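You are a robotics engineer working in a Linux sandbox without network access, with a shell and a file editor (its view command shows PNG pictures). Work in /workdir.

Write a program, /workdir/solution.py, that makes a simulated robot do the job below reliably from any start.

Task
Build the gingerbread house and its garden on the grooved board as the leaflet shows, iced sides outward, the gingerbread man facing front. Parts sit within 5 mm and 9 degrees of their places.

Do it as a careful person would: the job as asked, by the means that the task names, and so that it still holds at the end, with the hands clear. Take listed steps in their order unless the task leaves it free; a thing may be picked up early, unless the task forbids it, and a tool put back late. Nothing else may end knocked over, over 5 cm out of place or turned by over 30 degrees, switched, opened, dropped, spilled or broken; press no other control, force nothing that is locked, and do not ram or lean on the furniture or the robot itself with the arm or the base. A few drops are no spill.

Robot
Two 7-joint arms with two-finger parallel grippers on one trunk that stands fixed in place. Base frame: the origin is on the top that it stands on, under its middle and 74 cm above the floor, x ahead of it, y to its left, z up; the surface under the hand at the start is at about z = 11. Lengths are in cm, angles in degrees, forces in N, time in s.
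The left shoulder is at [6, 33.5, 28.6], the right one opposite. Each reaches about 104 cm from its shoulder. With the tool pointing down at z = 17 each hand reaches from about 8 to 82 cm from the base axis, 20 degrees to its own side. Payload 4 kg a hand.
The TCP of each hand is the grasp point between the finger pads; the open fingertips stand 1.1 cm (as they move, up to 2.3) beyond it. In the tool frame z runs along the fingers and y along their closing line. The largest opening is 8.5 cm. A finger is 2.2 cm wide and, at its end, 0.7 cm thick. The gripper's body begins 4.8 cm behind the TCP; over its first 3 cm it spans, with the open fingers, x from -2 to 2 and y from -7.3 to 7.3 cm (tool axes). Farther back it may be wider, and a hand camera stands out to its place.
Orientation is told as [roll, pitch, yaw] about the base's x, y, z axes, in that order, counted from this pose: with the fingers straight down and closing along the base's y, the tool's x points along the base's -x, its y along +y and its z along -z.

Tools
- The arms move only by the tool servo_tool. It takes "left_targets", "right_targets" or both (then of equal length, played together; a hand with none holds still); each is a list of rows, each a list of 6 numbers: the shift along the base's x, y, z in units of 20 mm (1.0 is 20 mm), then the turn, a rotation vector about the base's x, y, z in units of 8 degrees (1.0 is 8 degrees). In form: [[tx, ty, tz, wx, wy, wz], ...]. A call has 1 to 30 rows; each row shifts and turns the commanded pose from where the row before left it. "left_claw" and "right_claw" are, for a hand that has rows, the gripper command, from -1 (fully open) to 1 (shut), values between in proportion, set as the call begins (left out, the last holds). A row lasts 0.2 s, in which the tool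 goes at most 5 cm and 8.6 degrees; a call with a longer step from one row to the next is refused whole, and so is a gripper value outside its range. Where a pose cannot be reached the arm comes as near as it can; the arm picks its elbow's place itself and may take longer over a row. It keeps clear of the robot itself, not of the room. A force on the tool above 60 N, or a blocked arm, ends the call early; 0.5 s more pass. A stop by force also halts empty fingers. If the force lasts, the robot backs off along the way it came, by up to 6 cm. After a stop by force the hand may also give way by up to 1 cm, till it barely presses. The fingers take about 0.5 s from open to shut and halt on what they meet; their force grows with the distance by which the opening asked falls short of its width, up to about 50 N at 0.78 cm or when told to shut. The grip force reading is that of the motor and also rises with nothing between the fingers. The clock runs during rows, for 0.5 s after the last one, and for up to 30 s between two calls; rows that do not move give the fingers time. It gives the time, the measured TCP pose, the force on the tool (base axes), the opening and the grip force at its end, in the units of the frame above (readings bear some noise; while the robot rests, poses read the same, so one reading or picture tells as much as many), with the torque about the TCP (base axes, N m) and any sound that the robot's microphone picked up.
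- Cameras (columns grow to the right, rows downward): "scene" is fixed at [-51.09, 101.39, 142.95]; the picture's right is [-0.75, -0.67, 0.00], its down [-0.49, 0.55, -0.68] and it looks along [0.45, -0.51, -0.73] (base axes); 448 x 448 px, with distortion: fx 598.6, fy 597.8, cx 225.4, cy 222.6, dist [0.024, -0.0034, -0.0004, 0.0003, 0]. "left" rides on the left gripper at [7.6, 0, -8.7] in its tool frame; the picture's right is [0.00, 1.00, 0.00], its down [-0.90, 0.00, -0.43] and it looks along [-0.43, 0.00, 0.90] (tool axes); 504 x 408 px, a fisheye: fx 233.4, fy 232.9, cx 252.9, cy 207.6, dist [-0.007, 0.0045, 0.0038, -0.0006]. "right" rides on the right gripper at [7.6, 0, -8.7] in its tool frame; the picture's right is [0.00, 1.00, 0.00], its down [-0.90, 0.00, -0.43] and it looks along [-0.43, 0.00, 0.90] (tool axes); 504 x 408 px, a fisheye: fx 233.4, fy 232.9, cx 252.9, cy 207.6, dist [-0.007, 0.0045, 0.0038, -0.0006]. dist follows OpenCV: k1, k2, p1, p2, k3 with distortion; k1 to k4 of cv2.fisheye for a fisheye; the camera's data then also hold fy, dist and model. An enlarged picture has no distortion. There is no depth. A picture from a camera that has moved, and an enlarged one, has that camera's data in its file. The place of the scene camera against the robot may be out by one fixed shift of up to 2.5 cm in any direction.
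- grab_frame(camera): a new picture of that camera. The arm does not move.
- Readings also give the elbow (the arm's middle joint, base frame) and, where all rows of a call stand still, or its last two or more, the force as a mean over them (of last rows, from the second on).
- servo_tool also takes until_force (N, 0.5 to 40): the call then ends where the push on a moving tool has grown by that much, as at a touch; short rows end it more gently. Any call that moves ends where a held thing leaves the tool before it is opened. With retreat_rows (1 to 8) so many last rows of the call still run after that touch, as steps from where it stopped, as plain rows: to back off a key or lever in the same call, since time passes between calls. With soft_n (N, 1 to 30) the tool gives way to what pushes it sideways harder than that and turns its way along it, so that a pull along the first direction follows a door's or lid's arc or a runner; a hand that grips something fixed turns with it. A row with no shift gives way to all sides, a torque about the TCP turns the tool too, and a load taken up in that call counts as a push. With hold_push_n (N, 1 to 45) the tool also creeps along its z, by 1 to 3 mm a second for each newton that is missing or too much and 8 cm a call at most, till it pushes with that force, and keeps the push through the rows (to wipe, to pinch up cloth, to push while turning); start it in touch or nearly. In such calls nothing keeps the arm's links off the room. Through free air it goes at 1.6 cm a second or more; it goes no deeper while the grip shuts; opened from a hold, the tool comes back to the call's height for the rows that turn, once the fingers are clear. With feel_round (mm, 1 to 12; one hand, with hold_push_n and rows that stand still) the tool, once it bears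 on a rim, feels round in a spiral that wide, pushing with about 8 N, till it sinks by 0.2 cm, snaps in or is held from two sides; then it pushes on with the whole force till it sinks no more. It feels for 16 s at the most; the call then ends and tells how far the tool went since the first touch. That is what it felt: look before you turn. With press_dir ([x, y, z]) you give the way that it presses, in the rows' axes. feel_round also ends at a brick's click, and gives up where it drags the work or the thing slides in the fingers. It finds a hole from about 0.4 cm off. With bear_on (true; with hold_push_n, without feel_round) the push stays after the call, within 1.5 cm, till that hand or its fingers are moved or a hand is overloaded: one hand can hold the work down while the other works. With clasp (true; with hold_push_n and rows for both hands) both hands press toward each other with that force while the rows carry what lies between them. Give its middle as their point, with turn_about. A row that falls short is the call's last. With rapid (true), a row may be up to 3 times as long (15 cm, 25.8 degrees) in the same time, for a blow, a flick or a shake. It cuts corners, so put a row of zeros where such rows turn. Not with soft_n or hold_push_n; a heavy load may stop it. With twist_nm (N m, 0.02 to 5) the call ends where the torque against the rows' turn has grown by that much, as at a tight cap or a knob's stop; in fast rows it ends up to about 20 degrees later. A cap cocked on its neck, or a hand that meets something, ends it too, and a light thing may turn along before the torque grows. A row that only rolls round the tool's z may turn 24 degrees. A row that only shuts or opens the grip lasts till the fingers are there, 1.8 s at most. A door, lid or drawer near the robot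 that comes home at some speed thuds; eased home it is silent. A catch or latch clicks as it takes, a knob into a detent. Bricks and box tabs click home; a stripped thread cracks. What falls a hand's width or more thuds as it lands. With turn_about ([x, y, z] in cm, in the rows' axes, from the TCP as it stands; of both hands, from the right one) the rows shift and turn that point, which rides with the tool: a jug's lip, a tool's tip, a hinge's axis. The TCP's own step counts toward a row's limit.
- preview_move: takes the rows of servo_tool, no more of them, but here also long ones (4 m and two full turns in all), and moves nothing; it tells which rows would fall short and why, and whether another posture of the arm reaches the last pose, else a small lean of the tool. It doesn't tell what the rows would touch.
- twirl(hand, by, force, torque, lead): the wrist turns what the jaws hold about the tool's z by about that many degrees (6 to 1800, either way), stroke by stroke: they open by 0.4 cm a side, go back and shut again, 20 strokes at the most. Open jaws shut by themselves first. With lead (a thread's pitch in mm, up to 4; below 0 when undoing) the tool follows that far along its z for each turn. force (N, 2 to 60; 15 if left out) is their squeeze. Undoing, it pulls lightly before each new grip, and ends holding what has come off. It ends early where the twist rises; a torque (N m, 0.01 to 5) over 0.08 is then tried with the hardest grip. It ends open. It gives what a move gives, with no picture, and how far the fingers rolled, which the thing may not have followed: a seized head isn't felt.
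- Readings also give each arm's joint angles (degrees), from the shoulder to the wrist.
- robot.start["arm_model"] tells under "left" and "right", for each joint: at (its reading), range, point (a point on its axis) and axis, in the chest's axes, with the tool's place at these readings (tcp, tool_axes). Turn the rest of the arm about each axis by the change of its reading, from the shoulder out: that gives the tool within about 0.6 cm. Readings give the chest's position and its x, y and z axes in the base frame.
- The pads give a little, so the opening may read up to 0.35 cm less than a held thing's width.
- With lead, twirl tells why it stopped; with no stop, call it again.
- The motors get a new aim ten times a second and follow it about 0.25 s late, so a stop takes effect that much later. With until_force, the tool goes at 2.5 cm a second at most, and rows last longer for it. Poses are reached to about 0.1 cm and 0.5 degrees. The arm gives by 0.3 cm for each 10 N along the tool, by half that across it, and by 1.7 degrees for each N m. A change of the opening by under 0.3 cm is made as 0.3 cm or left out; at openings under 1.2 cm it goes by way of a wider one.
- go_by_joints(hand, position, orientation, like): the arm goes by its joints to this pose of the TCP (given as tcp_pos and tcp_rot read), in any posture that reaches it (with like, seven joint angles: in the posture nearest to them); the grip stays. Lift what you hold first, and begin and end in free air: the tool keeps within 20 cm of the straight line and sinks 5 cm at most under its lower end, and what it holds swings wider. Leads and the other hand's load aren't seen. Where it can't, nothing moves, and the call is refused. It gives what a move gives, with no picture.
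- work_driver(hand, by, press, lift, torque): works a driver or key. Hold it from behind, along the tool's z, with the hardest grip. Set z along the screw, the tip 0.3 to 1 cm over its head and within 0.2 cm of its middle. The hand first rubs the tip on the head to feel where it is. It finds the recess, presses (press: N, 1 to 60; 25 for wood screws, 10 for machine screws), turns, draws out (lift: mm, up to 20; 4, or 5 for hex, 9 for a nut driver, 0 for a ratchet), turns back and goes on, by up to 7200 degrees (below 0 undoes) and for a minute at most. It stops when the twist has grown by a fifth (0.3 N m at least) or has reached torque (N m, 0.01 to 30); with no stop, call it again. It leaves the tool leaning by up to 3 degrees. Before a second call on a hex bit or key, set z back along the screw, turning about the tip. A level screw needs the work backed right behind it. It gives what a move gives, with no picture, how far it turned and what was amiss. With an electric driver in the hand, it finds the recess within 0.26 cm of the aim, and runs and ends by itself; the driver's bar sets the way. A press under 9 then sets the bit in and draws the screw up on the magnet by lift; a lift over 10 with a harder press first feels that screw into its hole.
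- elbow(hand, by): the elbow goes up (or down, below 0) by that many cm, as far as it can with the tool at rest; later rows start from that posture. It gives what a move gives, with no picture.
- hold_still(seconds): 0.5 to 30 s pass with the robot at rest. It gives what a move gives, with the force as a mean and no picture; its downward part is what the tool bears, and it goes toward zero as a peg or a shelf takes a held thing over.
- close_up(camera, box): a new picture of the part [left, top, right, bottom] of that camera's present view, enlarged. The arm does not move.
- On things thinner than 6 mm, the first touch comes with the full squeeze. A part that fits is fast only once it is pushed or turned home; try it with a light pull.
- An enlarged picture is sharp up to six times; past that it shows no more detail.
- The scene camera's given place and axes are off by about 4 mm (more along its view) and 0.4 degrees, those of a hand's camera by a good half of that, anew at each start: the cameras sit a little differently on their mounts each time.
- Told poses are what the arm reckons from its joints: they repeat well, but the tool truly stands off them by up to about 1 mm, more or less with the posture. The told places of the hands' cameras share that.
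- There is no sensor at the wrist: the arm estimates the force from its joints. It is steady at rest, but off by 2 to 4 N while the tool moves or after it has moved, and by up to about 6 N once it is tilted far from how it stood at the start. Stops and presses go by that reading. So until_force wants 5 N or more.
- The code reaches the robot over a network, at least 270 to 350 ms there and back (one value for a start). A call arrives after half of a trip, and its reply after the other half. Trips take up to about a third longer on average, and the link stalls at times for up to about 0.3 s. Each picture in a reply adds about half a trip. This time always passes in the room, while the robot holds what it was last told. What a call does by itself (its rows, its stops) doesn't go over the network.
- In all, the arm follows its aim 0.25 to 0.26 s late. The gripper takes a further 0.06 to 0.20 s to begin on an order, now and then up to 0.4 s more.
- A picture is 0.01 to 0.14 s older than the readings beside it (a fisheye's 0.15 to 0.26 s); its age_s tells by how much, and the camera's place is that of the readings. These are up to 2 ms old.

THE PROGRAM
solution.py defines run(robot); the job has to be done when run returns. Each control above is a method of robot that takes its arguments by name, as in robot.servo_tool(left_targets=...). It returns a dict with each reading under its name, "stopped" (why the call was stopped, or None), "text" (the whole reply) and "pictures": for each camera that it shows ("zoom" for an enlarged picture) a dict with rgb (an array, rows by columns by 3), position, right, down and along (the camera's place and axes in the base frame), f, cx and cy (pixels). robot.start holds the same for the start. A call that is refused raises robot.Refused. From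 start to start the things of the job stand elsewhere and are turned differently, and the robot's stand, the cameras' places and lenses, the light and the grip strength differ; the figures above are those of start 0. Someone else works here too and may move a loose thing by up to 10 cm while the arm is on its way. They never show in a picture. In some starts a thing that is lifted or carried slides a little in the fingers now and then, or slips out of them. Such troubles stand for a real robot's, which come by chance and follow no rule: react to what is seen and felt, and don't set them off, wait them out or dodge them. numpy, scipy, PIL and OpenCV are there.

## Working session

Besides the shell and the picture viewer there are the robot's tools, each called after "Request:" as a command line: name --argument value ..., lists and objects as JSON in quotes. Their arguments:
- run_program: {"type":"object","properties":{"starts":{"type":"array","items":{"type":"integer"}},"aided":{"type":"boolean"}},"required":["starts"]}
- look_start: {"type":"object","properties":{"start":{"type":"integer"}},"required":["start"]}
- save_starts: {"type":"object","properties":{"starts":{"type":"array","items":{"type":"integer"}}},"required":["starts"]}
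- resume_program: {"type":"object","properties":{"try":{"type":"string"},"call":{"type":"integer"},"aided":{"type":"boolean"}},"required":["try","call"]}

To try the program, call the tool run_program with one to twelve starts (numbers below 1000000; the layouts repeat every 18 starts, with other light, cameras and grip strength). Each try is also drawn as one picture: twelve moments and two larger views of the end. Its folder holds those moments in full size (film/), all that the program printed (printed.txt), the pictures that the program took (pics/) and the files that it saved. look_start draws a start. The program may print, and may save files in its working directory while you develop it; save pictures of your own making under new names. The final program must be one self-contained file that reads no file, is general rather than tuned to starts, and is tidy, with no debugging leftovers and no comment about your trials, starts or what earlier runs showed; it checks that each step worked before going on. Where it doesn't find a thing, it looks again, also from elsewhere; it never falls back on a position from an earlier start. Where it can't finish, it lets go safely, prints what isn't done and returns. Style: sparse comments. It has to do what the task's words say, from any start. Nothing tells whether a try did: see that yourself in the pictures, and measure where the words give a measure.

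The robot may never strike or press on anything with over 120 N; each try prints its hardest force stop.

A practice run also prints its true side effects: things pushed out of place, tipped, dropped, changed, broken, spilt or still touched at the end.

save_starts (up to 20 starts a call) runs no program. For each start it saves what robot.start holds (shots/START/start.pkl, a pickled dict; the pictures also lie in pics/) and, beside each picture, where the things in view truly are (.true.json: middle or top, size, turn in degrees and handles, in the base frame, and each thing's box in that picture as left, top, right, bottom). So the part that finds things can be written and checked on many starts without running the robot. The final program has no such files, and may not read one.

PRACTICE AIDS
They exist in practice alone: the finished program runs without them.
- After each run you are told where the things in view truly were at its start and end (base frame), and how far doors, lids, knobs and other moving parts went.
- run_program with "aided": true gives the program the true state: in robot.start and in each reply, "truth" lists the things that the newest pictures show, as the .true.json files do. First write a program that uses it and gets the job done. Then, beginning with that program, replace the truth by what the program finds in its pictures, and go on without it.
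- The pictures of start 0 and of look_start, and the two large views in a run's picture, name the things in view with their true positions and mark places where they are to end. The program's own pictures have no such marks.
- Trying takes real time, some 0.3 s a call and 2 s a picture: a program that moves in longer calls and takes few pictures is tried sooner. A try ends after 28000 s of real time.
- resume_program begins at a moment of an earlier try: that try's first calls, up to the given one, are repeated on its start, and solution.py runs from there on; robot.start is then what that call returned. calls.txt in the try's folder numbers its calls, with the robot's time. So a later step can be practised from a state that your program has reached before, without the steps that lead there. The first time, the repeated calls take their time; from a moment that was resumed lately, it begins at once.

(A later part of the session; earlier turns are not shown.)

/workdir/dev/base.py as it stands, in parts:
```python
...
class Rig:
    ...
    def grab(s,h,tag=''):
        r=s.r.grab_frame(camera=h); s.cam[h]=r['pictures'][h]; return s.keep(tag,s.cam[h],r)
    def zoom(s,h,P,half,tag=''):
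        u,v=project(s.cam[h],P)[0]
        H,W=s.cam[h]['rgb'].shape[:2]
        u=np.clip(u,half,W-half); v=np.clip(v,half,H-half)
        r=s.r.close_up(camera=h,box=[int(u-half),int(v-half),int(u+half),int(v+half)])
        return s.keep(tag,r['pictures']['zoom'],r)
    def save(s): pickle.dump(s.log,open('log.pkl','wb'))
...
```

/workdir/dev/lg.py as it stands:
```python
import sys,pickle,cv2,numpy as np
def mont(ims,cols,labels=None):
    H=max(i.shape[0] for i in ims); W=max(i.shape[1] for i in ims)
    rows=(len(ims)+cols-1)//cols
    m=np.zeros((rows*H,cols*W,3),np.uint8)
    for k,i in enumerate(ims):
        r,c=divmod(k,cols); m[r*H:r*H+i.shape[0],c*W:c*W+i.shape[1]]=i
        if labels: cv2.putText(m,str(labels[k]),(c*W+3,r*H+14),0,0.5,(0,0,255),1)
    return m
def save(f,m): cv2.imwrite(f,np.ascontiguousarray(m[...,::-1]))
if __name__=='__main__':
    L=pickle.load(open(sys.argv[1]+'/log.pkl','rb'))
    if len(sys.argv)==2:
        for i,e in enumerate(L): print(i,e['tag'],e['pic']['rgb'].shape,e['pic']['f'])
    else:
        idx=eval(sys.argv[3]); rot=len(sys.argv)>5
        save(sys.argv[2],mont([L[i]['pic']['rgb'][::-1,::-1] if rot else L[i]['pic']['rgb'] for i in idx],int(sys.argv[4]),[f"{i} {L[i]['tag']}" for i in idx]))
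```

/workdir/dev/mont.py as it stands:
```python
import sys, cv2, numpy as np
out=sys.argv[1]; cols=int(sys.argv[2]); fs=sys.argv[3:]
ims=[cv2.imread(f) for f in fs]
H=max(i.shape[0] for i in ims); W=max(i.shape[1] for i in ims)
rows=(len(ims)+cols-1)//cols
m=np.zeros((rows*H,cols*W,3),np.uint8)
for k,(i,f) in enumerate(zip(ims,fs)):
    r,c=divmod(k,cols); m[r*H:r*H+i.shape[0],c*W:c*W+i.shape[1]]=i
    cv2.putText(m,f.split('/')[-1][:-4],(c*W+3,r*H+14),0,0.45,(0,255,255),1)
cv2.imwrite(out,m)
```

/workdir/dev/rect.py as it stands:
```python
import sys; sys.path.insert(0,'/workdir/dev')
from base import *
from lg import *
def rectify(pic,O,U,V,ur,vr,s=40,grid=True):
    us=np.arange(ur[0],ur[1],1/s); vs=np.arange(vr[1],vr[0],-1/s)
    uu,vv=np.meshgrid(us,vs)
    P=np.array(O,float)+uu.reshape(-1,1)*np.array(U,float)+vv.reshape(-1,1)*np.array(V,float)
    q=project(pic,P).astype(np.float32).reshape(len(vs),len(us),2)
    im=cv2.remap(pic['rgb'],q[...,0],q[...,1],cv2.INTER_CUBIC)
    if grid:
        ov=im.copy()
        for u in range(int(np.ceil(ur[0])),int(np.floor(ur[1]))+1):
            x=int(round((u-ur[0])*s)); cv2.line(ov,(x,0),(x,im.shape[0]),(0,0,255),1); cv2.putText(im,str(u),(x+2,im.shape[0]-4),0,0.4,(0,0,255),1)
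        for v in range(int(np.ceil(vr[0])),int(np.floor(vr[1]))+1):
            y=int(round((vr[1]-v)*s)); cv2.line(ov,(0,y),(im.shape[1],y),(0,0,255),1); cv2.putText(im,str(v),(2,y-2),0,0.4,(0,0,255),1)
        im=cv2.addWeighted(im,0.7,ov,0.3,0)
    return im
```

Request:
run_program --starts '[11]' --aided true

```text
start 11: the program ran to its end; ended at 230 s after 165 calls; force stops 0; side effects: gb door broken; picture: runs/006_start11/film.png
truly, at the start (base frame, cm): grooved board middle [37.4, 6.7, 0.9], turned -97.0 degrees; doorway gable middle [43.5, 33.5, 6.7], turned -90.0 degrees; plain gable middle [43.5, -21.5, 6.7], turned -90.0 degrees; biscuit door middle [38.5, 26.7, 3.1], turned -90.0 degrees; gingerbread man middle [38.5, -15.3, 3.9], turned -90.0 degrees; window wall middle [38.5, 36.7, 4.1], turned -90.0 degrees; lower tree half middle [33.5, 28.9, 4.3], turned -90.0 degrees; upper tree half middle [33.5, 38.1, 4.4], turned -90.0 degrees; biscuit fence middle [28.5, 37.5, 2.5], turned -90.0 degrees; candy post middle [50.4, 37.4, 3.2], turned 50.0 degrees; window wall middle [38.5, -24.7, 4.1], turned -90.0 degrees; lower tree half middle [33.5, -16.9, 4.3], turned -90.0 degrees; upper tree half middle [33.5, -26.1, 4.4], turned -90.0 degrees; biscuit fence middle [28.5, -25.5, 2.5], turned -90.0 degrees; candy post middle [43.1, -34.5, 3.2], turned 72.0 degrees; roof panel middle [21.0, 53.2, 1.3], turned 104.0 degrees
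truly, at the end (base frame, cm): grooved board middle [37.4, 6.7, 0.9], turned -97.0 degrees; doorway gable middle [43.9, 33.5, 6.7], turned -90.0 degrees; plain gable middle [43.5, -21.5, 6.7], turned -90.0 degrees; biscuit door middle [-860.2, 444.7, -6071.3], turned -90.0 degrees; gingerbread man middle [38.5, -15.3, 3.9], turned -90.0 degrees; window wall middle [38.5, 36.7, 4.1], turned -90.0 degrees; lower tree half middle [33.5, 28.8, 4.3], turned -90.0 degrees; upper tree half middle [33.5, 38.1, 4.4], turned -90.0 degrees; biscuit fence middle [28.5, 37.5, 2.5], turned -90.0 degrees; candy post middle [50.4, 37.4, 3.2], turned 50.0 degrees; window wall middle [38.5, -24.7, 4.1], turned -90.0 degrees; lower tree half middle [33.5, -16.9, 4.3], turned -90.0 degrees; upper tree half middle [33.5, -26.1, 4.4], turned -90.0 degrees; biscuit fence middle [28.5, -25.5, 2.5], turned -90.0 degrees; candy post middle [43.1, -34.5, 3.2], turned 72.0 degrees; roof panel middle [21.0, 53.2, 1.3], turned 104.0 degrees
   0.  -0.1] F [-1.8, -0.2, 1.4] M [0.17, -0.27, -0.08] open 0.72 g 0.2 J [-8.4, 25.4, 2.0, 126.4, -1.8, 28.3, 101.8] stop None
[('window wall', [38.5, 36.7, 4.1], [10.5, 0.7, 7.4])]
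t=202.2 left -> [38.5 38.5  7.2] err [ 0.03  0.   -0.04] rot [ 0.   0.  -0.1] F [-1.2, 0.2, 1.2] M [-0.03, -0.21, 0.15] open 0.72 g 0.2 J [-8.5, 26.6, 1.8, 126.7, -1.8, 26.7, 101.8] stop None
t=203.8 left claw 2.2 -> 2.2 g 0.0 pos [38.5, 38.49, 7.13] F [-1.2, 0.4, 1.2]
t=205.7 left claw 0.6 -> 0.68 g 1.9 pos [38.5, 38.49, 7.14] F [-1.3, 0.3, 1.3]
t=207.1 left claw 2.2 -> 2.17 g 0.1 pos [38.51, 38.49, 7.13] F [-1.3, 0.3, 1.2]
t=208.9 left claw 0.56 -> 0.68 g 5.1 pos [38.51, 38.49, 7.13] F [-1.3, 0.2, 1.1]
t=209.9 left -> [38.5 38.5  8. ] err [-0.04 -0.03 -0.06] rot [ 0.   0.  -0.1] F [-1.3, 0.2, -1.1] M [0.06, -0.12, -0.04] open 0.68 g 4.8 J [-8.4, 25.4, 1.8, 126.4, -1.7, 28.2, 101.7] stop None
[('window wall', [38.4, 36.7, 4.9], [10.5, 0.7, 7.4])]
t=211.4 left -> [38.5 38.5  7.2] err [-0.02  0.   -0.05] rot [ 0.   0.1 -0.1] F [-1.4, -1.0, 0.9] M [0.14, -0.12, 0.08] open 0.68 g 4.9 J [-8.6, 26.6, 1.7, 126.7, -1.7, 26.8, 101.7] stop None
t=212.8 left claw 2.2 -> 2.24 g 0.0 pos [38.5, 38.5, 7.14] F [-1.5, -0.7, 1.3]
t=214.6 left claw 0.5 -> 0.68 g 6.5 pos [38.5, 38.5, 7.14] F [-1.4, -0.7, 1.4]
t=216.2 left claw 2.2 -> 2.2 g 0.1 pos [38.5, 38.5, 7.14] F [-1.6, -0.6, 1.4]
t=217.8 left claw 0.45 -> 0.68 g 8.7 pos [38.5, 38.5, 7.14] F [-1.3, -0.7, 1.2]
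t=218.9 left -> [38.5 38.5  8. ] err [-0.05 -0.01 -0.04] rot [ 0.   0.  -0.1] F [-2.1, -1.1, 1.6] M [0.21, -0.25, -0.05] open 0.68 g 8.4 J [-8.6, 25.3, 1.7, 126.4, -1.6, 28.3, 101.6] stop None
[('window wall', [38.4, 36.7, 4.9], [10.5, 0.7, 7.4])]
t=220.3 left -> [38.5 38.5  7.2] err [-0.02  0.01 -0.02] rot [ 0.   0.  -0.1] F [-2.5, -1.1, 1.4] M [0.19, -0.39, 0.11] open 0.68 g 8.4 J [-8.7, 26.6, 1.6, 126.7, -1.6, 26.8, 101.6] stop None
t=222.0 left claw 2.2 -> 2.2 g 0.1 pos [38.48, 38.51, 7.18] F [-2.6, -1.1, 1.8]
t=223.6 left claw 0.7 -> 0.68 g 2.9 pos [38.48, 38.51, 7.18] F [-2.5, -1.0, 1.8]
t=225.0 left claw 2.2 -> 2.17 g 0.0 pos [38.48, 38.51, 7.18] F [-2.5, -1.1, 1.7]
t=226.6 left claw 0.6 -> 0.68 g 4.8 pos [38.48, 38.51, 7.18] F [-2.5, -1.1, 1.7]
t=228.0 left claw 2.2 -> 2.24 g 0.0 pos [38.48, 38.51, 7.18] F [-2.4, -1.0, 1.7]
t=229.9 left -> [38.5 38.5 22. ] err [-0.03 -0.08 -0.05] rot [-0.  -0.1 -0.1] F [-1.5, 0.0, 1.7] M [0.17, -0.26, 0.0] open 2.24 g 0.0 J [-8.9, 9.0, 1.0, 114.2, -0.2, 56.7, 100.1] stop None
957.3215675354004
```

```bash
cd /workdir; cat runs/006_start11/printed.txt | grep -v 'claw 2.2' | grep -v 'left -> ' | sed 's/ pos .*//; s/t=[0-9.]* left //' | cut -c1-100 | tail -n +2
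```

```text
claw 0.8 -> 0.87 g 0.1
claw 0.7 -> 0.8 g 0.1
claw 0.65 -> 0.55 g 0.0
claw 0.6 -> 0.55 g 0.0
claw 0.55 -> 0.51 g 0.0
claw 0.5 -> 0.44 g 0.1
claw 0.45 -> 0.51 g 0.0
claw 0.3 -> 0.25 g 0.0
lower 96.9197907447815
claw 0.8 -> 0.87 g 0.1
claw 0.72 -> 0.76 g 0.0
[('lower tree half', [33.5, 28.9, 4.3], [6.2, 0.7, 7.8])]
claw 0.68 -> 0.72 g 0.1
claw 0.64 -> 0.68 g 2.0
[('lower tree half', [33.4, 28.9, 5.1], [6.2, 0.7, 7.8])]
claw 0.6 -> 0.68 g 5.3
claw 0.56 -> 0.68 g 7.2
[('lower tree half', [33.5, 28.9, 5.1], [6.2, 0.7, 7.8])]
claw 0.5 -> 0.68 g 7.6
claw 0.45 -> 0.68 g 8.1
[('lower tree half', [33.5, 28.8, 5.1], [6.2, 0.7, 7.8])]
claw 0.7 -> 0.68 g 0.7
claw 0.6 -> 0.68 g 3.1
door 309.0577745437622
claw 0.8 -> 0.72 g 0.1
claw 0.72 -> 0.68 g 2.2
[('biscuit door', [38.5, 26.7, 3.8], [2.8, 0.7, 5.3])]
claw 0.68 -> 0.76 g 0.1
claw 0.64 -> 0.68 g 5.3
[('biscuit door', [38.4, 26.7, 3.8], [2.8, 0.7, 5.3])]
claw 0.6 -> 0.68 g 7.0
claw 0.56 -> 0.68 g 7.7
[('biscuit door', [38.4, 26.8, 3.9], [2.8, 0.7, 5.3])]
claw 0.5 -> 0.68 g 7.1
claw 0.45 -> 0.8 g 21.6
[]
claw 0.7 -> 0.8 g 0.1
claw 0.6 -> 0.61 g 0.1
upper 524.8506765365601
claw 0.8 -> 0.8 g 0.1
claw 0.72 -> 0.76 g 0.0
[('upper tree half', [33.5, 38.1, 4.4], [6.2, 0.7, 8.0])]
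claw 0.68 -> 0.76 g 0.2
claw 0.64 -> 0.68 g 4.3
[('upper tree half', [33.4, 38.1, 5.2], [6.2, 0.7, 8.0])]
claw 0.6 -> 0.68 g 0.8
claw 0.56 -> 0.47 g 43.4
[('upper tree half', [33.4, 38.1, 5.2], [6.2, 0.7, 8.0])]
claw 0.5 -> 0.61 g 0.0
claw 0.45 -> 0.47 g 8.3
[('upper tree half', [33.5, 38.1, 5.2], [6.2, 0.7, 8.0])]
claw 0.7 -> 0.8 g 0.0
claw 0.6 -> 0.61 g 0.0
wall 728.0192067623138
claw 0.8 -> 0.8 g 0.0
claw 0.72 -> 0.8 g 0.0
[('window wall', [38.5, 36.7, 4.1], [10.5, 0.7, 7.4])]
claw 0.68 -> 0.68 g 3.4
claw 0.64 -> 0.72 g 0.1
[('window wall', [38.5, 36.7, 4.1], [10.5, 0.7, 7.4])]
claw 0.6 -> 0.68 g 1.9
claw 0.56 -> 0.68 g 5.1
[('window wall', [38.4, 36.7, 4.9], [10.5, 0.7, 7.4])]
claw 0.5 -> 0.68 g 6.5
claw 0.45 -> 0.68 g 8.7
[('window wall', [38.4, 36.7, 4.9], [10.5, 0.7, 7.4])]
claw 0.7 -> 0.68 g 2.9
claw 0.6 -> 0.68 g 4.8
957.3215675354004
```

```bash
cd /workdir
cat > dev/kin.py <<'E'
import numpy as np, pickle, re, sys
from scipy.spatial.transform import Rotation as Rot
np.set_printoptions(precision=2,suppress=True,linewidth=160)
def zero(m,chest):
    q=np.radians(m['at']); P=np.array(m['point']); A=np.array(m['axis']); A/=np.linalg.norm(A,axis=1)[:,None]
    tcp=np.array(m['tcp']); T=np.array(m['tool_axes'])
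    for i in range(7):
        R=Rot.from_rotvec(-A[i]*q[i]).as_matrix()
        P[i+1:]=(P[i+1:]-P[i])@R.T+P[i]; A[i+1:]=A[i+1:]@R.T; tcp=(tcp-P[i])@R.T+P[i]; T=T@R.T
    return P+chest,A,tcp+chest,T
if __name__=='__main__':
  for st in (0,11):
    s=pickle.load(open(f'shots/{st}/start.pkl','rb'))
    for h in('left','right'):
        P,A,t,T=zero(s['arm_model'][h],np.array(s['chest position'])); print(h); print(np.hstack([P,A])); print(t,T.ravel())
E
python3 dev/kin.py
cat > dev/t3.py <<'E'
from rect import *
L=pickle.load(open('runs/005_start11/log.pkl','rb'))
ims=[]
for i in (1,5,7):
    ims.append(rectify(L[i]['pic'],[34.03,19.98-1.0,22.04],[1,0,0],[0,0,1],(-8,8),(-3,20),32))
ims.append(rectify(L[9]['pic'],[34.03,19.98,22.04],[1,0,0],[0,0,1],(-8,11),(-3,20),32))
save('dev/a.png',np.hstack(ims))
E
python3 dev/t3.py
```

```text
left
[[  5.99  33.02  15.75   0.     0.    -1.  ]
 [  6.    33.55  28.59   0.     1.     0.  ]
 [  5.99  34.19  49.62   0.    -0.     1.  ]
 [  5.99  33.55  70.66   0.     1.     0.  ]
 [  5.99  32.92  91.51   0.    -0.     1.  ]
 [  6.    32.89 102.1    0.     1.     0.  ]
 [  6.    32.88 118.84   0.    -0.     1.  ]]
[  5.99  32.88 133.05] [-1.  0.  0. -0. -1. -0.  0. -0.  1.]
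right
[[  5.99 -32.98  15.74   0.    -0.     1.  ]
 [  5.99 -33.52  28.58  -0.     1.     0.  ]
 [  5.98 -34.16  49.62   0.     0.    -1.  ]
 [  5.99 -33.52  70.65   0.     1.     0.  ]
 [  5.99 -32.88  91.5   -0.     0.    -1.  ]
 [  5.98 -32.87 102.09   0.     1.     0.  ]
 [  5.98 -32.85 118.84   0.     0.    -1.  ]]
[  5.99 -32.85 133.04] [-1. -0. -0.  0. -1. -0. -0. -0.  1.]
left
[[  6.    32.99  15.73   0.     0.    -1.  ]
 [  6.    33.52  28.56   0.     1.     0.  ]
 [  5.99  34.16  49.6   -0.    -0.     1.  ]
 [  5.99  33.53  70.64  -0.     1.     0.  ]
 [  5.98  32.89  91.48  -0.    -0.     1.  ]
 [  5.99  32.87 102.07  -0.     1.     0.  ]
 [  5.98  32.85 118.82   0.    -0.     1.  ]]
[  5.99  32.84 133.02] [-1. -0.  0.  0. -1. -0.  0. -0.  1.]
right
[[  6.   -33.01  15.73   0.     0.     1.  ]
 [  6.   -33.54  28.56   0.     1.     0.  ]
 [  6.   -34.19  49.61   0.     0.    -1.  ]
 [  6.   -33.55  70.64   0.     1.     0.  ]
 [  6.   -32.91  91.47   0.    -0.    -1.  ]
 [  5.99 -32.9  102.07   0.     1.     0.  ]
 [  6.   -32.88 118.82  -0.     0.    -1.  ]]
[  6.01 -32.88 133.02] [-1.  0.  0. -0. -1. -0.  0. -0.  1.]
```

View /workdir/dev/a.png

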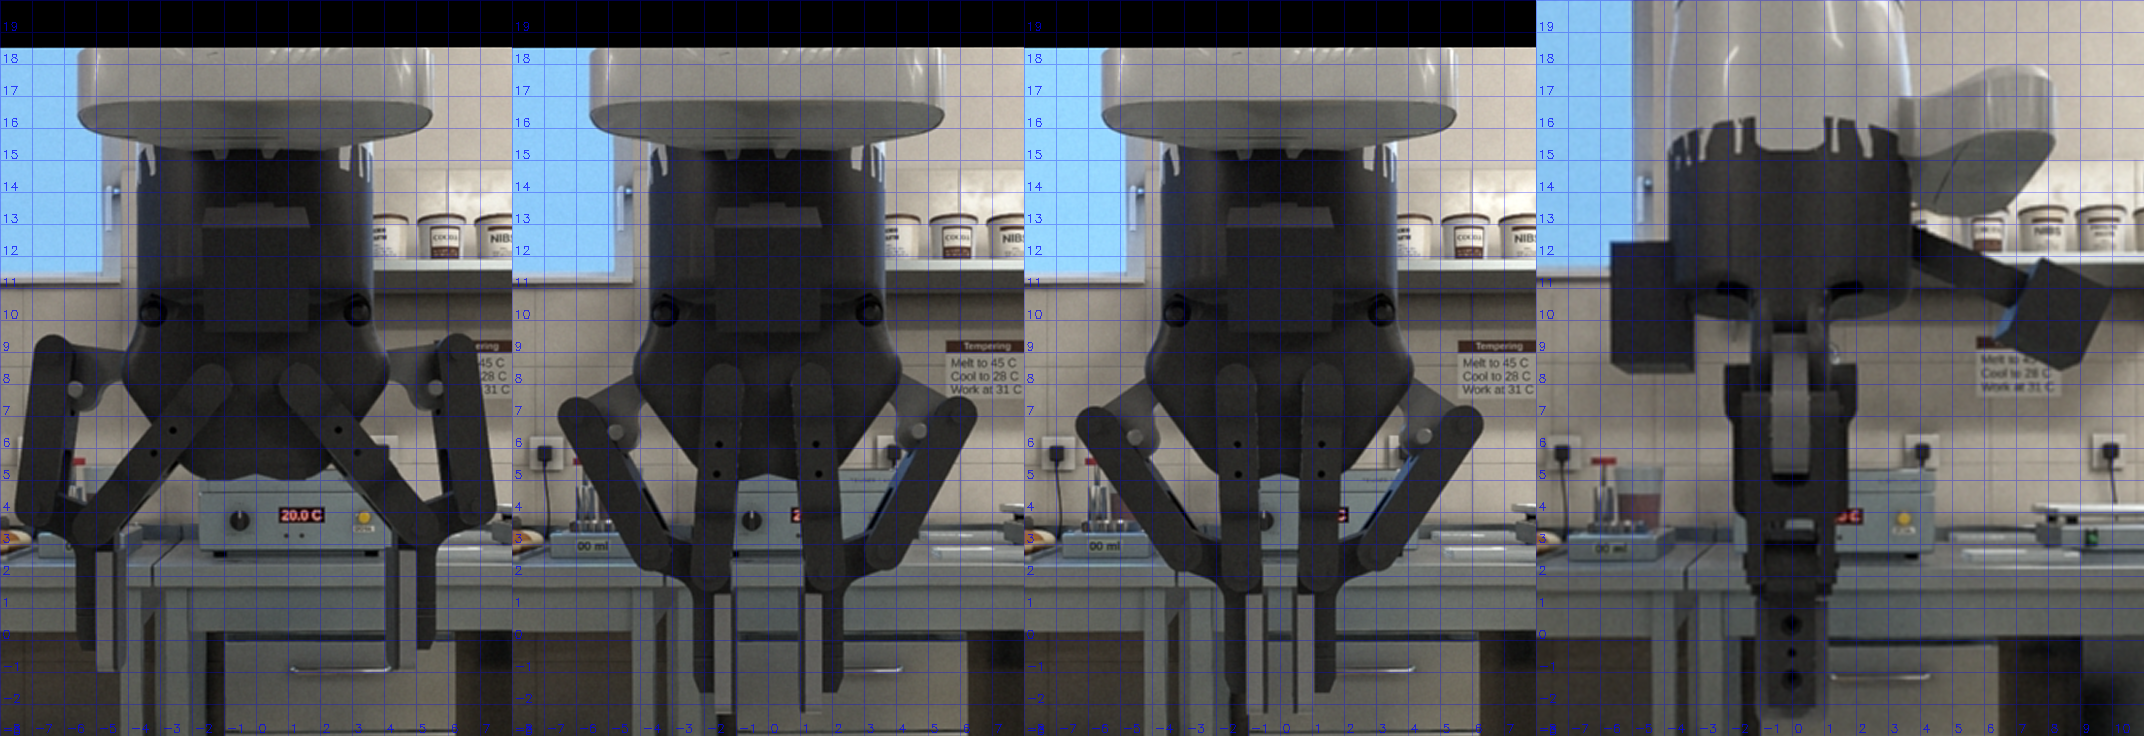

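```bash
cd /workdir
cat > dev/x4.py <<'E'
def run(robot):
    g=Rig(robot); t0=time.time()
    T={t['name']:t for t in robot.start['truth']}
    S={'left':np.array([6,33.5]),'right':np.array([6,-33.5])}
    yaw={}
    for h in S:
        d=np.array(g.s[h+'_tcp_pos'][:2])-S[h]; az=np.degrees(np.arctan2(d[1],d[0])); j7=g.s[h+'_joint angles'][6]
        tau=-j7 if h=='left' else j7
        yaw[h]=360*round((tau+az+180)/360)
    st={h:np.array(list(g.s[h+'_tcp_pos'])+[0,yaw[h]]) for h in S}
    def both(**to):
        n=max(int(max(np.linalg.norm((np.array(v)-st[h])[:3])/4.8,np.linalg.norm((np.array(v)-st[h])[3:])/8.2))+1 for h,v in to.items())
        rows={}
        for h,v in to.items():
            ps=[st[h]+(np.array(v)-st[h])*k/n for k in range(n+1)]
            Rs=[Rot.from_euler('xyz',[0,p[3],p[4]],degrees=True) for p in ps]
            rows[h]=[[float(x) for x in list((ps[k+1]-ps[k])[:3]/2)+list(np.degrees((Rs[k+1]*Rs[k].inv()).as_rotvec())/8)] for k in range(n)]
            st[h]=np.array(v,float)
        for k in range(0,n,30): g.s=robot.servo_tool(**{h+'_targets':r[k:k+30] for h,r in rows.items()})
        print(round(time.time()-t0),g.s['time_s'],g.s['stopped'],[(g.s[h+'_tcp_pos'],g.s[h+'_joint angles']) for h in to])
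    try:
        b=T['grooved board']['centre']; gl=T['doorway gable']['centre']; gr=T['plain gable']['centre']
        both(**{h:[*st[h][:2],max(38,st[h][2]+3),0,yaw[h]] for h in S})
        side={h:(1 if yaw[h]==0 else -1) for h in S}
        both(left=[33,33.5-14*side['left'],38,12,yaw['left']],right=[33,-33.5-14*side['right'],38,12,yaw['right']])
        for h in S: g.grab(h,'v1'+h)
        print(round(time.time()-t0))
        both(left=[36,gl[1]+8,30,0,90],right=[36,gr[1]-8,30,0,270])
        for h in S: g.grab(h,'v2'+h)
        both(left=[40,gl[1],30,0,180],right=[40,gr[1],30,0,180])
        for h in S: g.grab(h,'v3'+h)
        both(left=[36,gl[1]-6,26,0,270],right=[36,gr[1]+6,26,0,90])
        for h in S: g.grab(h,'v4'+h)
        g.zoom('left',[gl[0]-7,gl[1],1.6],120,'v4zl'); g.zoom('right',[gr[0]-7,gr[1],1.6],120,'v4zr')
        print(time.time()-t0,t0,time.time())
    finally: g.save()
E
cat dev/base.py dev/x4.py > solution.py
```

```text
(no output)
```

Request:
run_program --starts '[0,1,7,14,15,6]' --aided true

```text
start 0: the program ran to its end; ended at 19 s after 16 calls; force stops 0; side effects: grinder is still touched; picture: runs/007_start0/film.png
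truly, at the start (base frame, cm): grooved board middle [37.9, 1.7, 0.9], turned -91.0 degrees; doorway gable middle [43.5, 28.5, 6.7], turned -90.0 degrees; plain gable middle [43.5, -26.5, 6.7], turned -90.0 degrees; biscuit door middle [38.5, 21.7, 3.1], turned -90.0 degrees; gingerbread man middle [38.5, -20.3, 3.9], turned -90.0 degrees; window wall middle [38.5, 31.7, 4.1], turned -90.0 degrees; lower tree half middle [33.5, 23.9, 4.3], turned -90.0 degrees; upper tree half middle [33.5, 33.1, 4.4], turned -90.0 degrees; biscuit fence middle [28.5, 32.5, 2.5], turned -90.0 degrees; candy post middle [15.1, 23.5, 3.2], turned -112.0 degrees; window wall middle [38.5, -29.7, 4.1], turned -90.0 degrees; lower tree half middle [33.5, -21.9, 4.3], turned -90.0 degrees; upper tree half middle [33.5, -31.1, 4.4], turned -90.0 degrees; biscuit fence middle [28.5, -30.5, 2.5], turned -90.0 degrees; candy post middle [17.4, 8.3, 3.2], turned 29.0 degrees; roof panel middle [36.2, 48.7, 1.3], turned -36.0 degrees
truly, at the end (base frame, cm): grooved board middle [37.9, 1.7, 0.9], turned -91.0 degrees; doorway gable middle [43.5, 28.5, 6.7], turned -90.0 degrees; plain gable middle [43.5, -26.5, 6.7], turned -90.0 degrees; biscuit door middle [38.5, 21.7, 3.1], turned -90.0 degrees; gingerbread man middle [38.5, -20.3, 3.9], turned -90.0 degrees; window wall middle [38.5, 31.7, 4.1], turned -90.0 degrees; lower tree half middle [33.5, 23.9, 4.3], turned -90.0 degrees; upper tree half middle [33.5, 33.1, 4.4], turned -90.0 degrees; biscuit fence middle [28.5, 32.5, 2.5], turned -90.0 degrees; candy post middle [15.1, 23.5, 3.2], turned -112.0 degrees; window wall middle [38.5, -29.7, 4.1], turned -90.0 degrees; lower tree half middle [33.5, -21.9, 4.3], turned -90.0 degrees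; upper tree half middle [33.5, -31.1, 4.4], turned -90.0 degrees; biscuit fence middle [28.5, -30.5, 2.5], turned -90.0 degrees; candy post middle [17.4, 8.3, 3.2], turned 29.0 degrees; roof panel middle [36.2, 48.7, 1.3], turned -36.0 degrees
4 1.3 stopped in row 3 (right hand): the arm was blocked (upper arm on something outside); the commanded pose is now the measured one [([44.11, 12.85, 33.13], [4.5, 19.5, -33.3, 81.7, 10.7, 81.6, 142.3]), ([41.77, -81.36, 38.99], [-46.7, 48.2, 41.7, 19.3, -33.8, 115.5, -118.2])]
12 3.1 stopped in row 4 (right hand): the arm was blocked (hand on something outside); the commanded pose is now the measured one [([40.76, 14.9, 32.96], [0.8, 16.2, -33.9, 86.3, 7.1, 82.5, 145.0]), ([41.24, -78.65, 38.25], [-28.4, 34.8, 47.6, 52.7, -22.0, 91.0, -114.7])]
18
40 8.9 stopped in row 3 (right hand): the arm was blocked (hand on something outside); the commanded pose is now the measured one [([41.78, 20.6, 30.29], [-2.4, 12.7, -27.0, 94.5, 6.3, 74.7, 124.3]), ([40.01, -79.35, 37.52], [-42.7, 32.4, 34.8, 54.8, -29.1, 91.1, -74.7])]
66 13.2 stopped in row 11 (right hand): the arm was blocked (hand on something outside); the commanded pose is now the measured one [([45.39, 13.34, 30.3], [16.0, 19.8, -14.3, 83.7, 4.4, 77.5, 37.7]), ([43.42, -77.9, 38.87], [-15.7, 31.9, 56.7, 62.4, -20.8, 79.2, -154.3])]
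87 16.6 stopped in row 6 (right hand): the arm was blocked (hand on something outside); the commanded pose is now the measured one [([43.75, 10.67, 28.68], [24.2, 19.4, -7.9, 86.8, 1.8, 74.0, -2.6]), ([42.55, -77.43, 38.46], [-11.1, 51.5, 98.7, 55.8, -51.4, 100.5, -151.3])]
101.01547360420227 1798450492.4074137 1798450593.4228907

start 1: the program ran to its end; ended at 22 s after 16 calls; force stops 0; side effects: none; picture: runs/007_start1/film.png
truly, at the start (base frame, cm): grooved board middle [33.5, 22.0, 0.9], turned -92.0 degrees; doorway gable middle [43.5, 48.5, 6.7], turned -90.0 degrees; plain gable middle [43.5, -6.5, 6.7], turned -90.0 degrees; biscuit door middle [38.5, 41.7, 3.1], turned -90.0 degrees; gingerbread man middle [38.5, -0.3, 3.9], turned -90.0 degrees; window wall middle [38.5, 51.7, 4.1], turned -90.0 degrees; lower tree half middle [33.5, 43.9, 4.3], turned -90.0 degrees; upper tree half middle [33.5, 53.1, 4.4], turned -90.0 degrees; biscuit fence middle [28.5, 52.5, 2.5], turned -90.0 degrees; candy post middle [38.5, 60.3, 3.2], turned 134.0 degrees; window wall middle [38.5, -9.7, 4.1], turned -90.0 degrees; lower tree half middle [33.5, -1.9, 4.3], turned -90.0 degrees; upper tree half middle [33.5, -11.1, 4.4], turned -90.0 degrees; biscuit fence middle [28.5, -10.5, 2.5], turned -90.0 degrees; candy post middle [54.4, -4.5, 3.2], turned 85.0 degrees; roof panel middle [14.7, 65.8, 1.3], turned -90.0 degrees
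truly, at the end (base frame, cm): grooved board middle [33.5, 22.0, 0.9], turned -92.0 degrees; doorway gable middle [43.5, 48.5, 6.7], turned -90.0 degrees; plain gable middle [43.5, -6.5, 6.7], turned -90.0 degrees; biscuit door middle [38.5, 41.7, 3.1], turned -90.0 degrees; gingerbread man middle [38.5, -0.3, 3.9], turned -90.0 degrees; window wall middle [38.5, 51.7, 4.1], turned -90.0 degrees; lower tree half middle [33.5, 43.9, 4.3], turned -90.0 degrees; upper tree half middle [33.5, 53.1, 4.4], turned -90.0 degrees; biscuit fence middle [28.5, 52.5, 2.5], turned -90.0 degrees; candy post middle [38.5, 60.3, 3.2], turned 134.0 degrees; window wall middle [38.5, -9.7, 4.1], turned -90.0 degrees; lower tree half middle [33.5, -1.9, 4.3], turned -90.0 degrees; upper tree half middle [33.5, -11.1, 4.4], turned -90.0 degrees; biscuit fence middle [28.5, -10.5, 2.5], turned -90.0 degrees; candy post middle [54.4, -4.5, 3.2], turned 85.0 degrees; roof panel middle [14.7, 65.8, 1.3], turned -90.0 degrees
3 1.1 None [([42.56, 45.94, 38.05], [-1.2, 10.1, 23.1, 82.4, -3.9, 88.3, -155.9]), ([37.6, -0.93, 38.0], [43.5, 18.8, -2.7, 70.2, 0.9, 90.9, 134.0])]
8 3.0 None [([33.01, 47.46, 37.98], [-2.4, 6.7, 24.4, 87.6, 2.8, 96.9, -152.9]), ([32.96, -19.5, 38.0], [23.5, 6.2, 2.0, 87.7, -4.7, 97.1, 158.5])]
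14
38 12.4 None [([35.97, 56.44, 30.03], [-22.7, 10.7, 19.0, 96.2, -3.8, 73.6, 132.5]), ([35.93, -14.56, 30.03], [32.7, 6.9, 1.3, 100.4, 0.0, 72.6, 58.8])]
53 16.3 None [([39.97, 48.37, 30.1], [-4.4, 9.8, 23.9, 97.4, -3.9, 73.6, 28.8]), ([39.94, -6.52, 30.05], [47.8, 17.6, 13.9, 86.8, -4.3, 76.4, -33.9])]
68 20.4 None [([35.96, 42.32, 26.12], [8.1, 3.6, 27.2, 112.2, -1.6, 64.5, -70.6]), ([35.99, -0.48, 26.11], [68.3, 21.9, 30.2, 90.4, -11.3, 71.0, -126.4])]
78.4530725479126 1798450525.9531276 1798450604.406204

start 7: the program ran to its end; ended at 23 s after 16 calls; force stops 0; side effects: none; picture: runs/007_start7/film.png
truly, at the start (base frame, cm): grooved board middle [21.3, -6.1, 0.9], turned -89.0 degrees; doorway gable middle [28.5, 23.5, 6.7], turned -90.0 degrees; plain gable middle [28.5, -31.5, 6.7], turned -90.0 degrees; biscuit door middle [23.5, 16.7, 3.1], turned -90.0 degrees; gingerbread man middle [23.5, -25.3, 3.9], turned -90.0 degrees; window wall middle [23.5, 26.7, 4.1], turned -90.0 degrees; lower tree half middle [18.5, 18.9, 4.3], turned -90.0 degrees; upper tree half middle [18.5, 28.1, 4.4], turned -90.0 degrees; biscuit fence middle [13.5, 27.5, 2.5], turned -90.0 degrees; window wall middle [23.5, -34.7, 4.1], turned -90.0 degrees; lower tree half middle [18.5, -26.9, 4.3], turned -90.0 degrees; upper tree half middle [18.5, -36.1, 4.4], turned -90.0 degrees; biscuit fence middle [13.5, -35.5, 2.5], turned -90.0 degrees; candy post middle [34.3, -25.1, 3.2], turned 109.0 degrees; roof panel middle [32.8, 43.2, 1.3], turned 102.0 degrees; roof panel middle [42.3, -47.9, 1.3], turned -85.0 degrees
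truly, at the end (base frame, cm): grooved board middle [21.3, -6.1, 0.9], turned -89.0 degrees; doorway gable middle [28.5, 23.5, 6.7], turned -90.0 degrees; plain gable middle [28.5, -31.5, 6.7], turned -90.0 degrees; biscuit door middle [23.5, 16.7, 3.1], turned -90.0 degrees; gingerbread man middle [23.5, -25.3, 3.9], turned -90.0 degrees; window wall middle [23.5, 26.7, 4.1], turned -90.0 degrees; lower tree half middle [18.5, 18.9, 4.3], turned -90.0 degrees; upper tree half middle [18.5, 28.1, 4.4], turned -90.0 degrees; biscuit fence middle [13.5, 27.5, 2.5], turned -90.0 degrees; candy post middle [2.9, 7.4, 3.2], turned -44.0 degrees; window wall middle [23.5, -34.7, 4.1], turned -90.0 degrees; lower tree half middle [18.5, -26.9, 4.3], turned -90.0 degrees; upper tree half middle [18.5, -36.1, 4.4], turned -90.0 degrees; biscuit fence middle [13.5, -35.5, 2.5], turned -90.0 degrees; candy post middle [34.3, -25.1, 3.2], turned 109.0 degrees; roof panel middle [32.8, 43.2, 1.3], turned 102.0 degrees
3 1.2 None [([45.31, -7.73, 38.0], [49.1, 38.1, 9.1, 38.5, -5.7, 103.6, 136.7]), ([39.85, -59.46, 37.99], [-25.4, 15.8, 18.1, 74.9, -4.8, 89.9, -137.2])]
10 3.5 None [([32.93, 19.56, 38.01], [32.7, 5.8, 12.7, 88.1, -5.7, 97.1, 160.1]), ([33.0, -47.45, 38.05], [-11.9, 6.5, 13.3, 87.4, 3.8, 97.0, -154.7])]
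16
41 12.9 None [([36.02, 31.35, 30.05], [22.4, -0.4, 19.7, 108.3, -0.1, 72.0, 87.1]), ([36.01, -39.56, 30.04], [-0.3, 0.6, 12.4, 107.3, -0.1, 71.9, 102.8])]
56 17.1 None [([39.96, 23.35, 30.11], [30.1, 7.0, 16.5, 100.4, -2.1, 72.9, -13.2]), ([39.9, -31.49, 30.04], [9.7, 5.4, 8.2, 102.1, -0.7, 72.8, -1.3])]
71 21.1 None [([35.95, 17.31, 26.07], [47.5, 7.2, 22.6, 108.2, -2.9, 65.2, -113.9]), ([36.02, -25.44, 26.12], [20.3, 3.4, 6.8, 112.1, -0.4, 64.7, -103.6])]
83.03234815597534 1798450527.5773711 1798450610.6097221

start 14: the program ran to its end; ended at 23 s after 16 calls; force stops 0; side effects: none; picture: runs/007_start14/film.png
truly, at the start (base frame, cm): grooved board middle [21.2, -4.8, 0.9], turned -88.0 degrees; doorway gable middle [28.5, 23.5, 6.7], turned -90.0 degrees; plain gable middle [28.5, -31.5, 6.7], turned -90.0 degrees; biscuit door middle [23.5, 16.7, 3.1], turned -90.0 degrees; gingerbread man middle [23.5, -25.3, 3.9], turned -90.0 degrees; window wall middle [23.5, 26.7, 4.1], turned -90.0 degrees; lower tree half middle [18.5, 18.9, 4.3], turned -90.0 degrees; upper tree half middle [18.5, 28.1, 4.4], turned -90.0 degrees; biscuit fence middle [13.5, 27.5, 2.5], turned -90.0 degrees; candy post middle [20.9, 12.7, 3.2], turned 96.0 degrees; window wall middle [23.5, -34.7, 4.1], turned -90.0 degrees; lower tree half middle [18.5, -26.9, 4.3], turned -90.0 degrees; upper tree half middle [18.5, -36.1, 4.4], turned -90.0 degrees; biscuit fence middle [13.5, -35.5, 2.5], turned -90.0 degrees; candy post middle [28.9, -42.1, 3.2], turned 132.0 degrees; roof panel middle [21.1, 45.4, 1.3], turned -112.0 degrees
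truly, at the end (base frame, cm): grooved board middle [21.2, -4.8, 0.9], turned -88.0 degrees; doorway gable middle [28.5, 23.5, 6.7], turned -90.0 degrees; plain gable middle [28.5, -31.5, 6.7], turned -90.0 degrees; biscuit door middle [23.5, 16.7, 3.1], turned -90.0 degrees; gingerbread man middle [23.5, -25.3, 3.9], turned -90.0 degrees; window wall middle [23.5, 26.7, 4.1], turned -90.0 degrees; lower tree half middle [18.5, 18.9, 4.3], turned -90.0 degrees; upper tree half middle [18.5, 28.1, 4.4], turned -90.0 degrees; biscuit fence middle [13.5, 27.5, 2.5], turned -90.0 degrees; candy post middle [20.9, 12.7, 3.2], turned 96.0 degrees; window wall middle [23.5, -34.7, 4.1], turned -90.0 degrees; lower tree half middle [18.5, -26.9, 4.3], turned -90.0 degrees; upper tree half middle [18.5, -36.1, 4.4], turned -90.0 degrees; biscuit fence middle [13.5, -35.5, 2.5], turned -90.0 degrees; candy post middle [28.9, -42.1, 3.2], turned 132.0 degrees; roof panel middle [21.1, 45.4, 1.3], turned -112.0 degrees
4 1.3 None [([37.47, -3.13, 38.02], [37.2, 24.4, -20.1, 63.4, 8.2, 93.3, 124.8]), ([39.82, -46.16, 38.02], [20.0, 7.5, 48.7, 87.2, -5.6, 87.7, -151.4])]
9 3.3 None [([32.93, 19.51, 37.98], [8.4, 7.0, -15.6, 87.1, -2.9, 97.1, 156.0]), ([32.94, -47.46, 38.05], [18.5, 7.6, 49.4, 88.3, 0.5, 96.7, -148.8])]
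15
40 12.6 None [([35.99, 31.41, 30.06], [-2.0, 0.3, -4.7, 107.5, 0.0, 72.2, 87.0]), ([36.0, -39.55, 30.08], [49.2, -0.6, 62.5, 108.1, 0.4, 72.3, 103.1])]
54 16.6 None [([39.96, 23.3, 30.03], [9.8, 7.5, -6.7, 99.7, 0.9, 72.9, -17.0]), ([39.91, -31.5, 30.09], [63.5, 9.2, 71.0, 103.6, -8.8, 73.6, 9.6])]
70 20.9 None [([35.93, 17.29, 26.08], [24.3, 7.4, -3.6, 107.6, 0.5, 65.1, -118.2]), ([35.93, -25.45, 26.12], [88.9, 22.2, 99.1, 113.8, -23.2, 71.5, -71.4])]
81.30588579177856 1798450492.9722955 1798450574.2781847

start 15: the program ran to its end; ended at 18 s after 15 calls; force stops 0; side effects: none; picture: runs/007_start15/film.png
truly, at the start (base frame, cm): grooved board middle [33.3, 16.3, 0.9], turned -93.0 degrees; doorway gable middle [38.5, 43.5, 6.7], turned -90.0 degrees; plain gable middle [38.5, -11.5, 6.7], turned -90.0 degrees; biscuit door middle [33.5, 36.7, 3.1], turned -90.0 degrees; gingerbread man middle [33.5, -5.3, 3.9], turned -90.0 degrees; window wall middle [33.5, 46.7, 4.1], turned -90.0 degrees; lower tree half middle [28.5, 38.9, 4.3], turned -90.0 degrees; upper tree half middle [28.5, 48.1, 4.4], turned -90.0 degrees; biscuit fence middle [23.5, 47.5, 2.5], turned -90.0 degrees; candy post middle [19.4, 59.4, 3.2], turned -174.0 degrees; window wall middle [33.5, -14.7, 4.1], turned -90.0 degrees; lower tree half middle [28.5, -6.9, 4.3], turned -90.0 degrees; upper tree half middle [28.5, -16.1, 4.4], turned -90.0 degrees; biscuit fence middle [23.5, -15.5, 2.5], turned -90.0 degrees; candy post middle [9.0, 19.0, 3.2], turned -46.0 degrees; roof panel middle [6.2, 47.5, 1.3], turned 155.0 degrees
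truly, at the end (base frame, cm): grooved board middle [33.3, 16.3, 0.9], turned -93.0 degrees; doorway gable middle [38.5, 43.5, 6.7], turned -90.0 degrees; plain gable middle [38.5, -11.5, 6.7], turned -90.0 degrees; biscuit door middle [33.5, 36.7, 3.1], turned -90.0 degrees; gingerbread man middle [33.5, -5.3, 3.9], turned -90.0 degrees; window wall middle [33.5, 46.7, 4.1], turned -90.0 degrees; lower tree half middle [28.5, 38.9, 4.3], turned -90.0 degrees; upper tree half middle [28.5, 48.1, 4.4], turned -90.0 degrees; biscuit fence middle [23.5, 47.5, 2.5], turned -90.0 degrees; candy post middle [19.4, 59.4, 3.2], turned -174.0 degrees; window wall middle [33.5, -14.7, 4.1], turned -90.0 degrees; lower tree half middle [28.5, -6.9, 4.3], turned -90.0 degrees; upper tree half middle [28.5, -16.1, 4.4], turned -90.0 degrees; biscuit fence middle [23.5, -15.5, 2.5], turned -90.0 degrees; candy post middle [9.0, 19.0, 3.2], turned -46.0 degrees; roof panel middle [6.2, 47.5, 1.3], turned 155.0 degrees
4 1.3 None [([46.08, 28.87, 38.02], [-39.3, 25.5, -72.3, 78.0, 24.5, 93.3, 150.3]), ([44.44, -11.55, 38.02], [8.1, 20.1, -32.3, 71.6, 10.8, 91.0, 141.8])]
9 3.1 None [([32.97, 19.48, 38.02], [-33.0, 18.8, -75.5, 86.1, 10.5, 97.9, 137.5]), ([32.96, -19.55, 38.02], [-5.4, 8.0, -32.0, 86.9, -0.9, 96.8, 153.7])]
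14
24 7.4 None [([36.05, 51.55, 29.91], [-75.7, 13.2, -53.5, 98.9, 11.0, 73.6, 109.8]), ([36.03, -19.5, 29.91], [0.4, 5.4, -26.0, 103.0, 2.7, 72.2, 63.1])]
41 11.4 None [([39.95, 43.46, 29.92], [-49.6, 10.8, -38.4, 98.6, 7.0, 73.3, 9.5]), ([39.95, -11.49, 29.94], [18.8, 14.9, -17.1, 91.4, 4.2, 74.7, -36.5])]
55 15.4 None [([36.02, 37.44, 25.98], [-36.5, 3.9, -29.2, 112.5, 2.0, 63.9, -83.7]), ([35.94, -5.49, 25.89], [39.1, 16.1, -4.2, 96.8, 1.2, 66.9, -133.3])]
67.52444529533386 1798450492.1422956 1798450559.6667438

start 6: the program ran to its end; ended at 24 s after 16 calls; force stops 0; side effects: none; picture: runs/007_start6/film.png
truly, at the start (base frame, cm): grooved board middle [25.0, -0.6, 0.9], turned -90.0 degrees; doorway gable middle [33.5, 28.5, 6.7], turned -90.0 degrees; plain gable middle [33.5, -26.5, 6.7], turned -90.0 degrees; biscuit door middle [28.5, 21.7, 3.1], turned -90.0 degrees; gingerbread man middle [28.5, -20.3, 3.9], turned -90.0 degrees; window wall middle [28.5, 31.7, 4.1], turned -90.0 degrees; lower tree half middle [23.5, 23.9, 4.3], turned -90.0 degrees; upper tree half middle [23.5, 33.1, 4.4], turned -90.0 degrees; biscuit fence middle [18.5, 32.5, 2.5], turned -90.0 degrees; candy post middle [37.3, 24.1, 3.2], turned 34.0 degrees; window wall middle [28.5, -29.7, 4.1], turned -90.0 degrees; lower tree half middle [23.5, -21.9, 4.3], turned -90.0 degrees; upper tree half middle [23.5, -31.1, 4.4], turned -90.0 degrees; biscuit fence middle [18.5, -30.5, 2.5], turned -90.0 degrees; candy post middle [55.6, -36.1, 3.2], turned 45.0 degrees; roof panel middle [11.2, 47.3, 1.3], turned -120.0 degrees
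truly, at the end (base frame, cm): grooved board middle [25.0, -0.6, 0.9], turned -90.0 degrees; doorway gable middle [33.5, 28.5, 6.7], turned -90.0 degrees; plain gable middle [33.5, -26.5, 6.7], turned -90.0 degrees; biscuit door middle [28.5, 21.7, 3.1], turned -90.0 degrees; gingerbread man middle [28.5, -20.3, 3.9], turned -90.0 degrees; window wall middle [28.5, 31.7, 4.1], turned -90.0 degrees; lower tree half middle [23.5, 23.9, 4.3], turned -90.0 degrees; upper tree half middle [23.5, 33.1, 4.4], turned -90.0 degrees; biscuit fence middle [18.5, 32.5, 2.5], turned -90.0 degrees; candy post middle [37.3, 24.1, 3.2], turned 34.0 degrees; window wall middle [28.5, -29.7, 4.1], turned -90.0 degrees; lower tree half middle [23.5, -21.9, 4.3], turned -90.0 degrees; upper tree half middle [23.5, -31.1, 4.4], turned -90.0 degrees; biscuit fence middle [18.5, -30.5, 2.5], turned -90.0 degrees; candy post middle [55.6, -36.1, 3.2], turned 45.0 degrees; roof panel middle [11.2, 47.3, 1.3], turned -120.0 degrees
4 1.3 None [([54.34, 2.78, 37.99], [26.2, 40.0, -17.8, 36.4, 11.8, 104.4, 143.0]), ([46.87, -56.25, 38.03], [-10.5, 23.0, 32.2, 66.6, -12.1, 93.6, -140.1])]
10 3.6 None [([32.95, 19.53, 38.03], [3.7, 7.2, -21.0, 87.0, -2.3, 96.9, 155.2]), ([32.92, -47.53, 37.95], [2.9, 6.8, 30.9, 87.9, 2.1, 96.7, -151.8])]
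16
41 13.2 None [([35.95, 36.68, 30.07], [-11.9, 0.4, -5.0, 107.4, 0.3, 72.0, 96.8]), ([35.97, -34.61, 30.03], [22.4, -0.9, 25.5, 108.7, 0.5, 71.8, 93.0])]
56 17.4 None [([39.97, 28.61, 30.14], [0.1, 6.2, -8.1, 101.2, 1.1, 72.9, -8.6]), ([39.89, -26.56, 30.07], [34.2, 6.0, 26.3, 102.0, -2.6, 72.7, -7.4])]
71 21.6 None [([35.96, 22.57, 26.12], [12.5, 4.7, -7.0, 110.6, 0.7, 64.7, -109.9]), ([35.93, -20.58, 26.08], [45.6, 5.5, 25.6, 110.2, -2.5, 65.2, -109.0])]
82.43720245361328 1798450493.0313964 1798450575.468601
```

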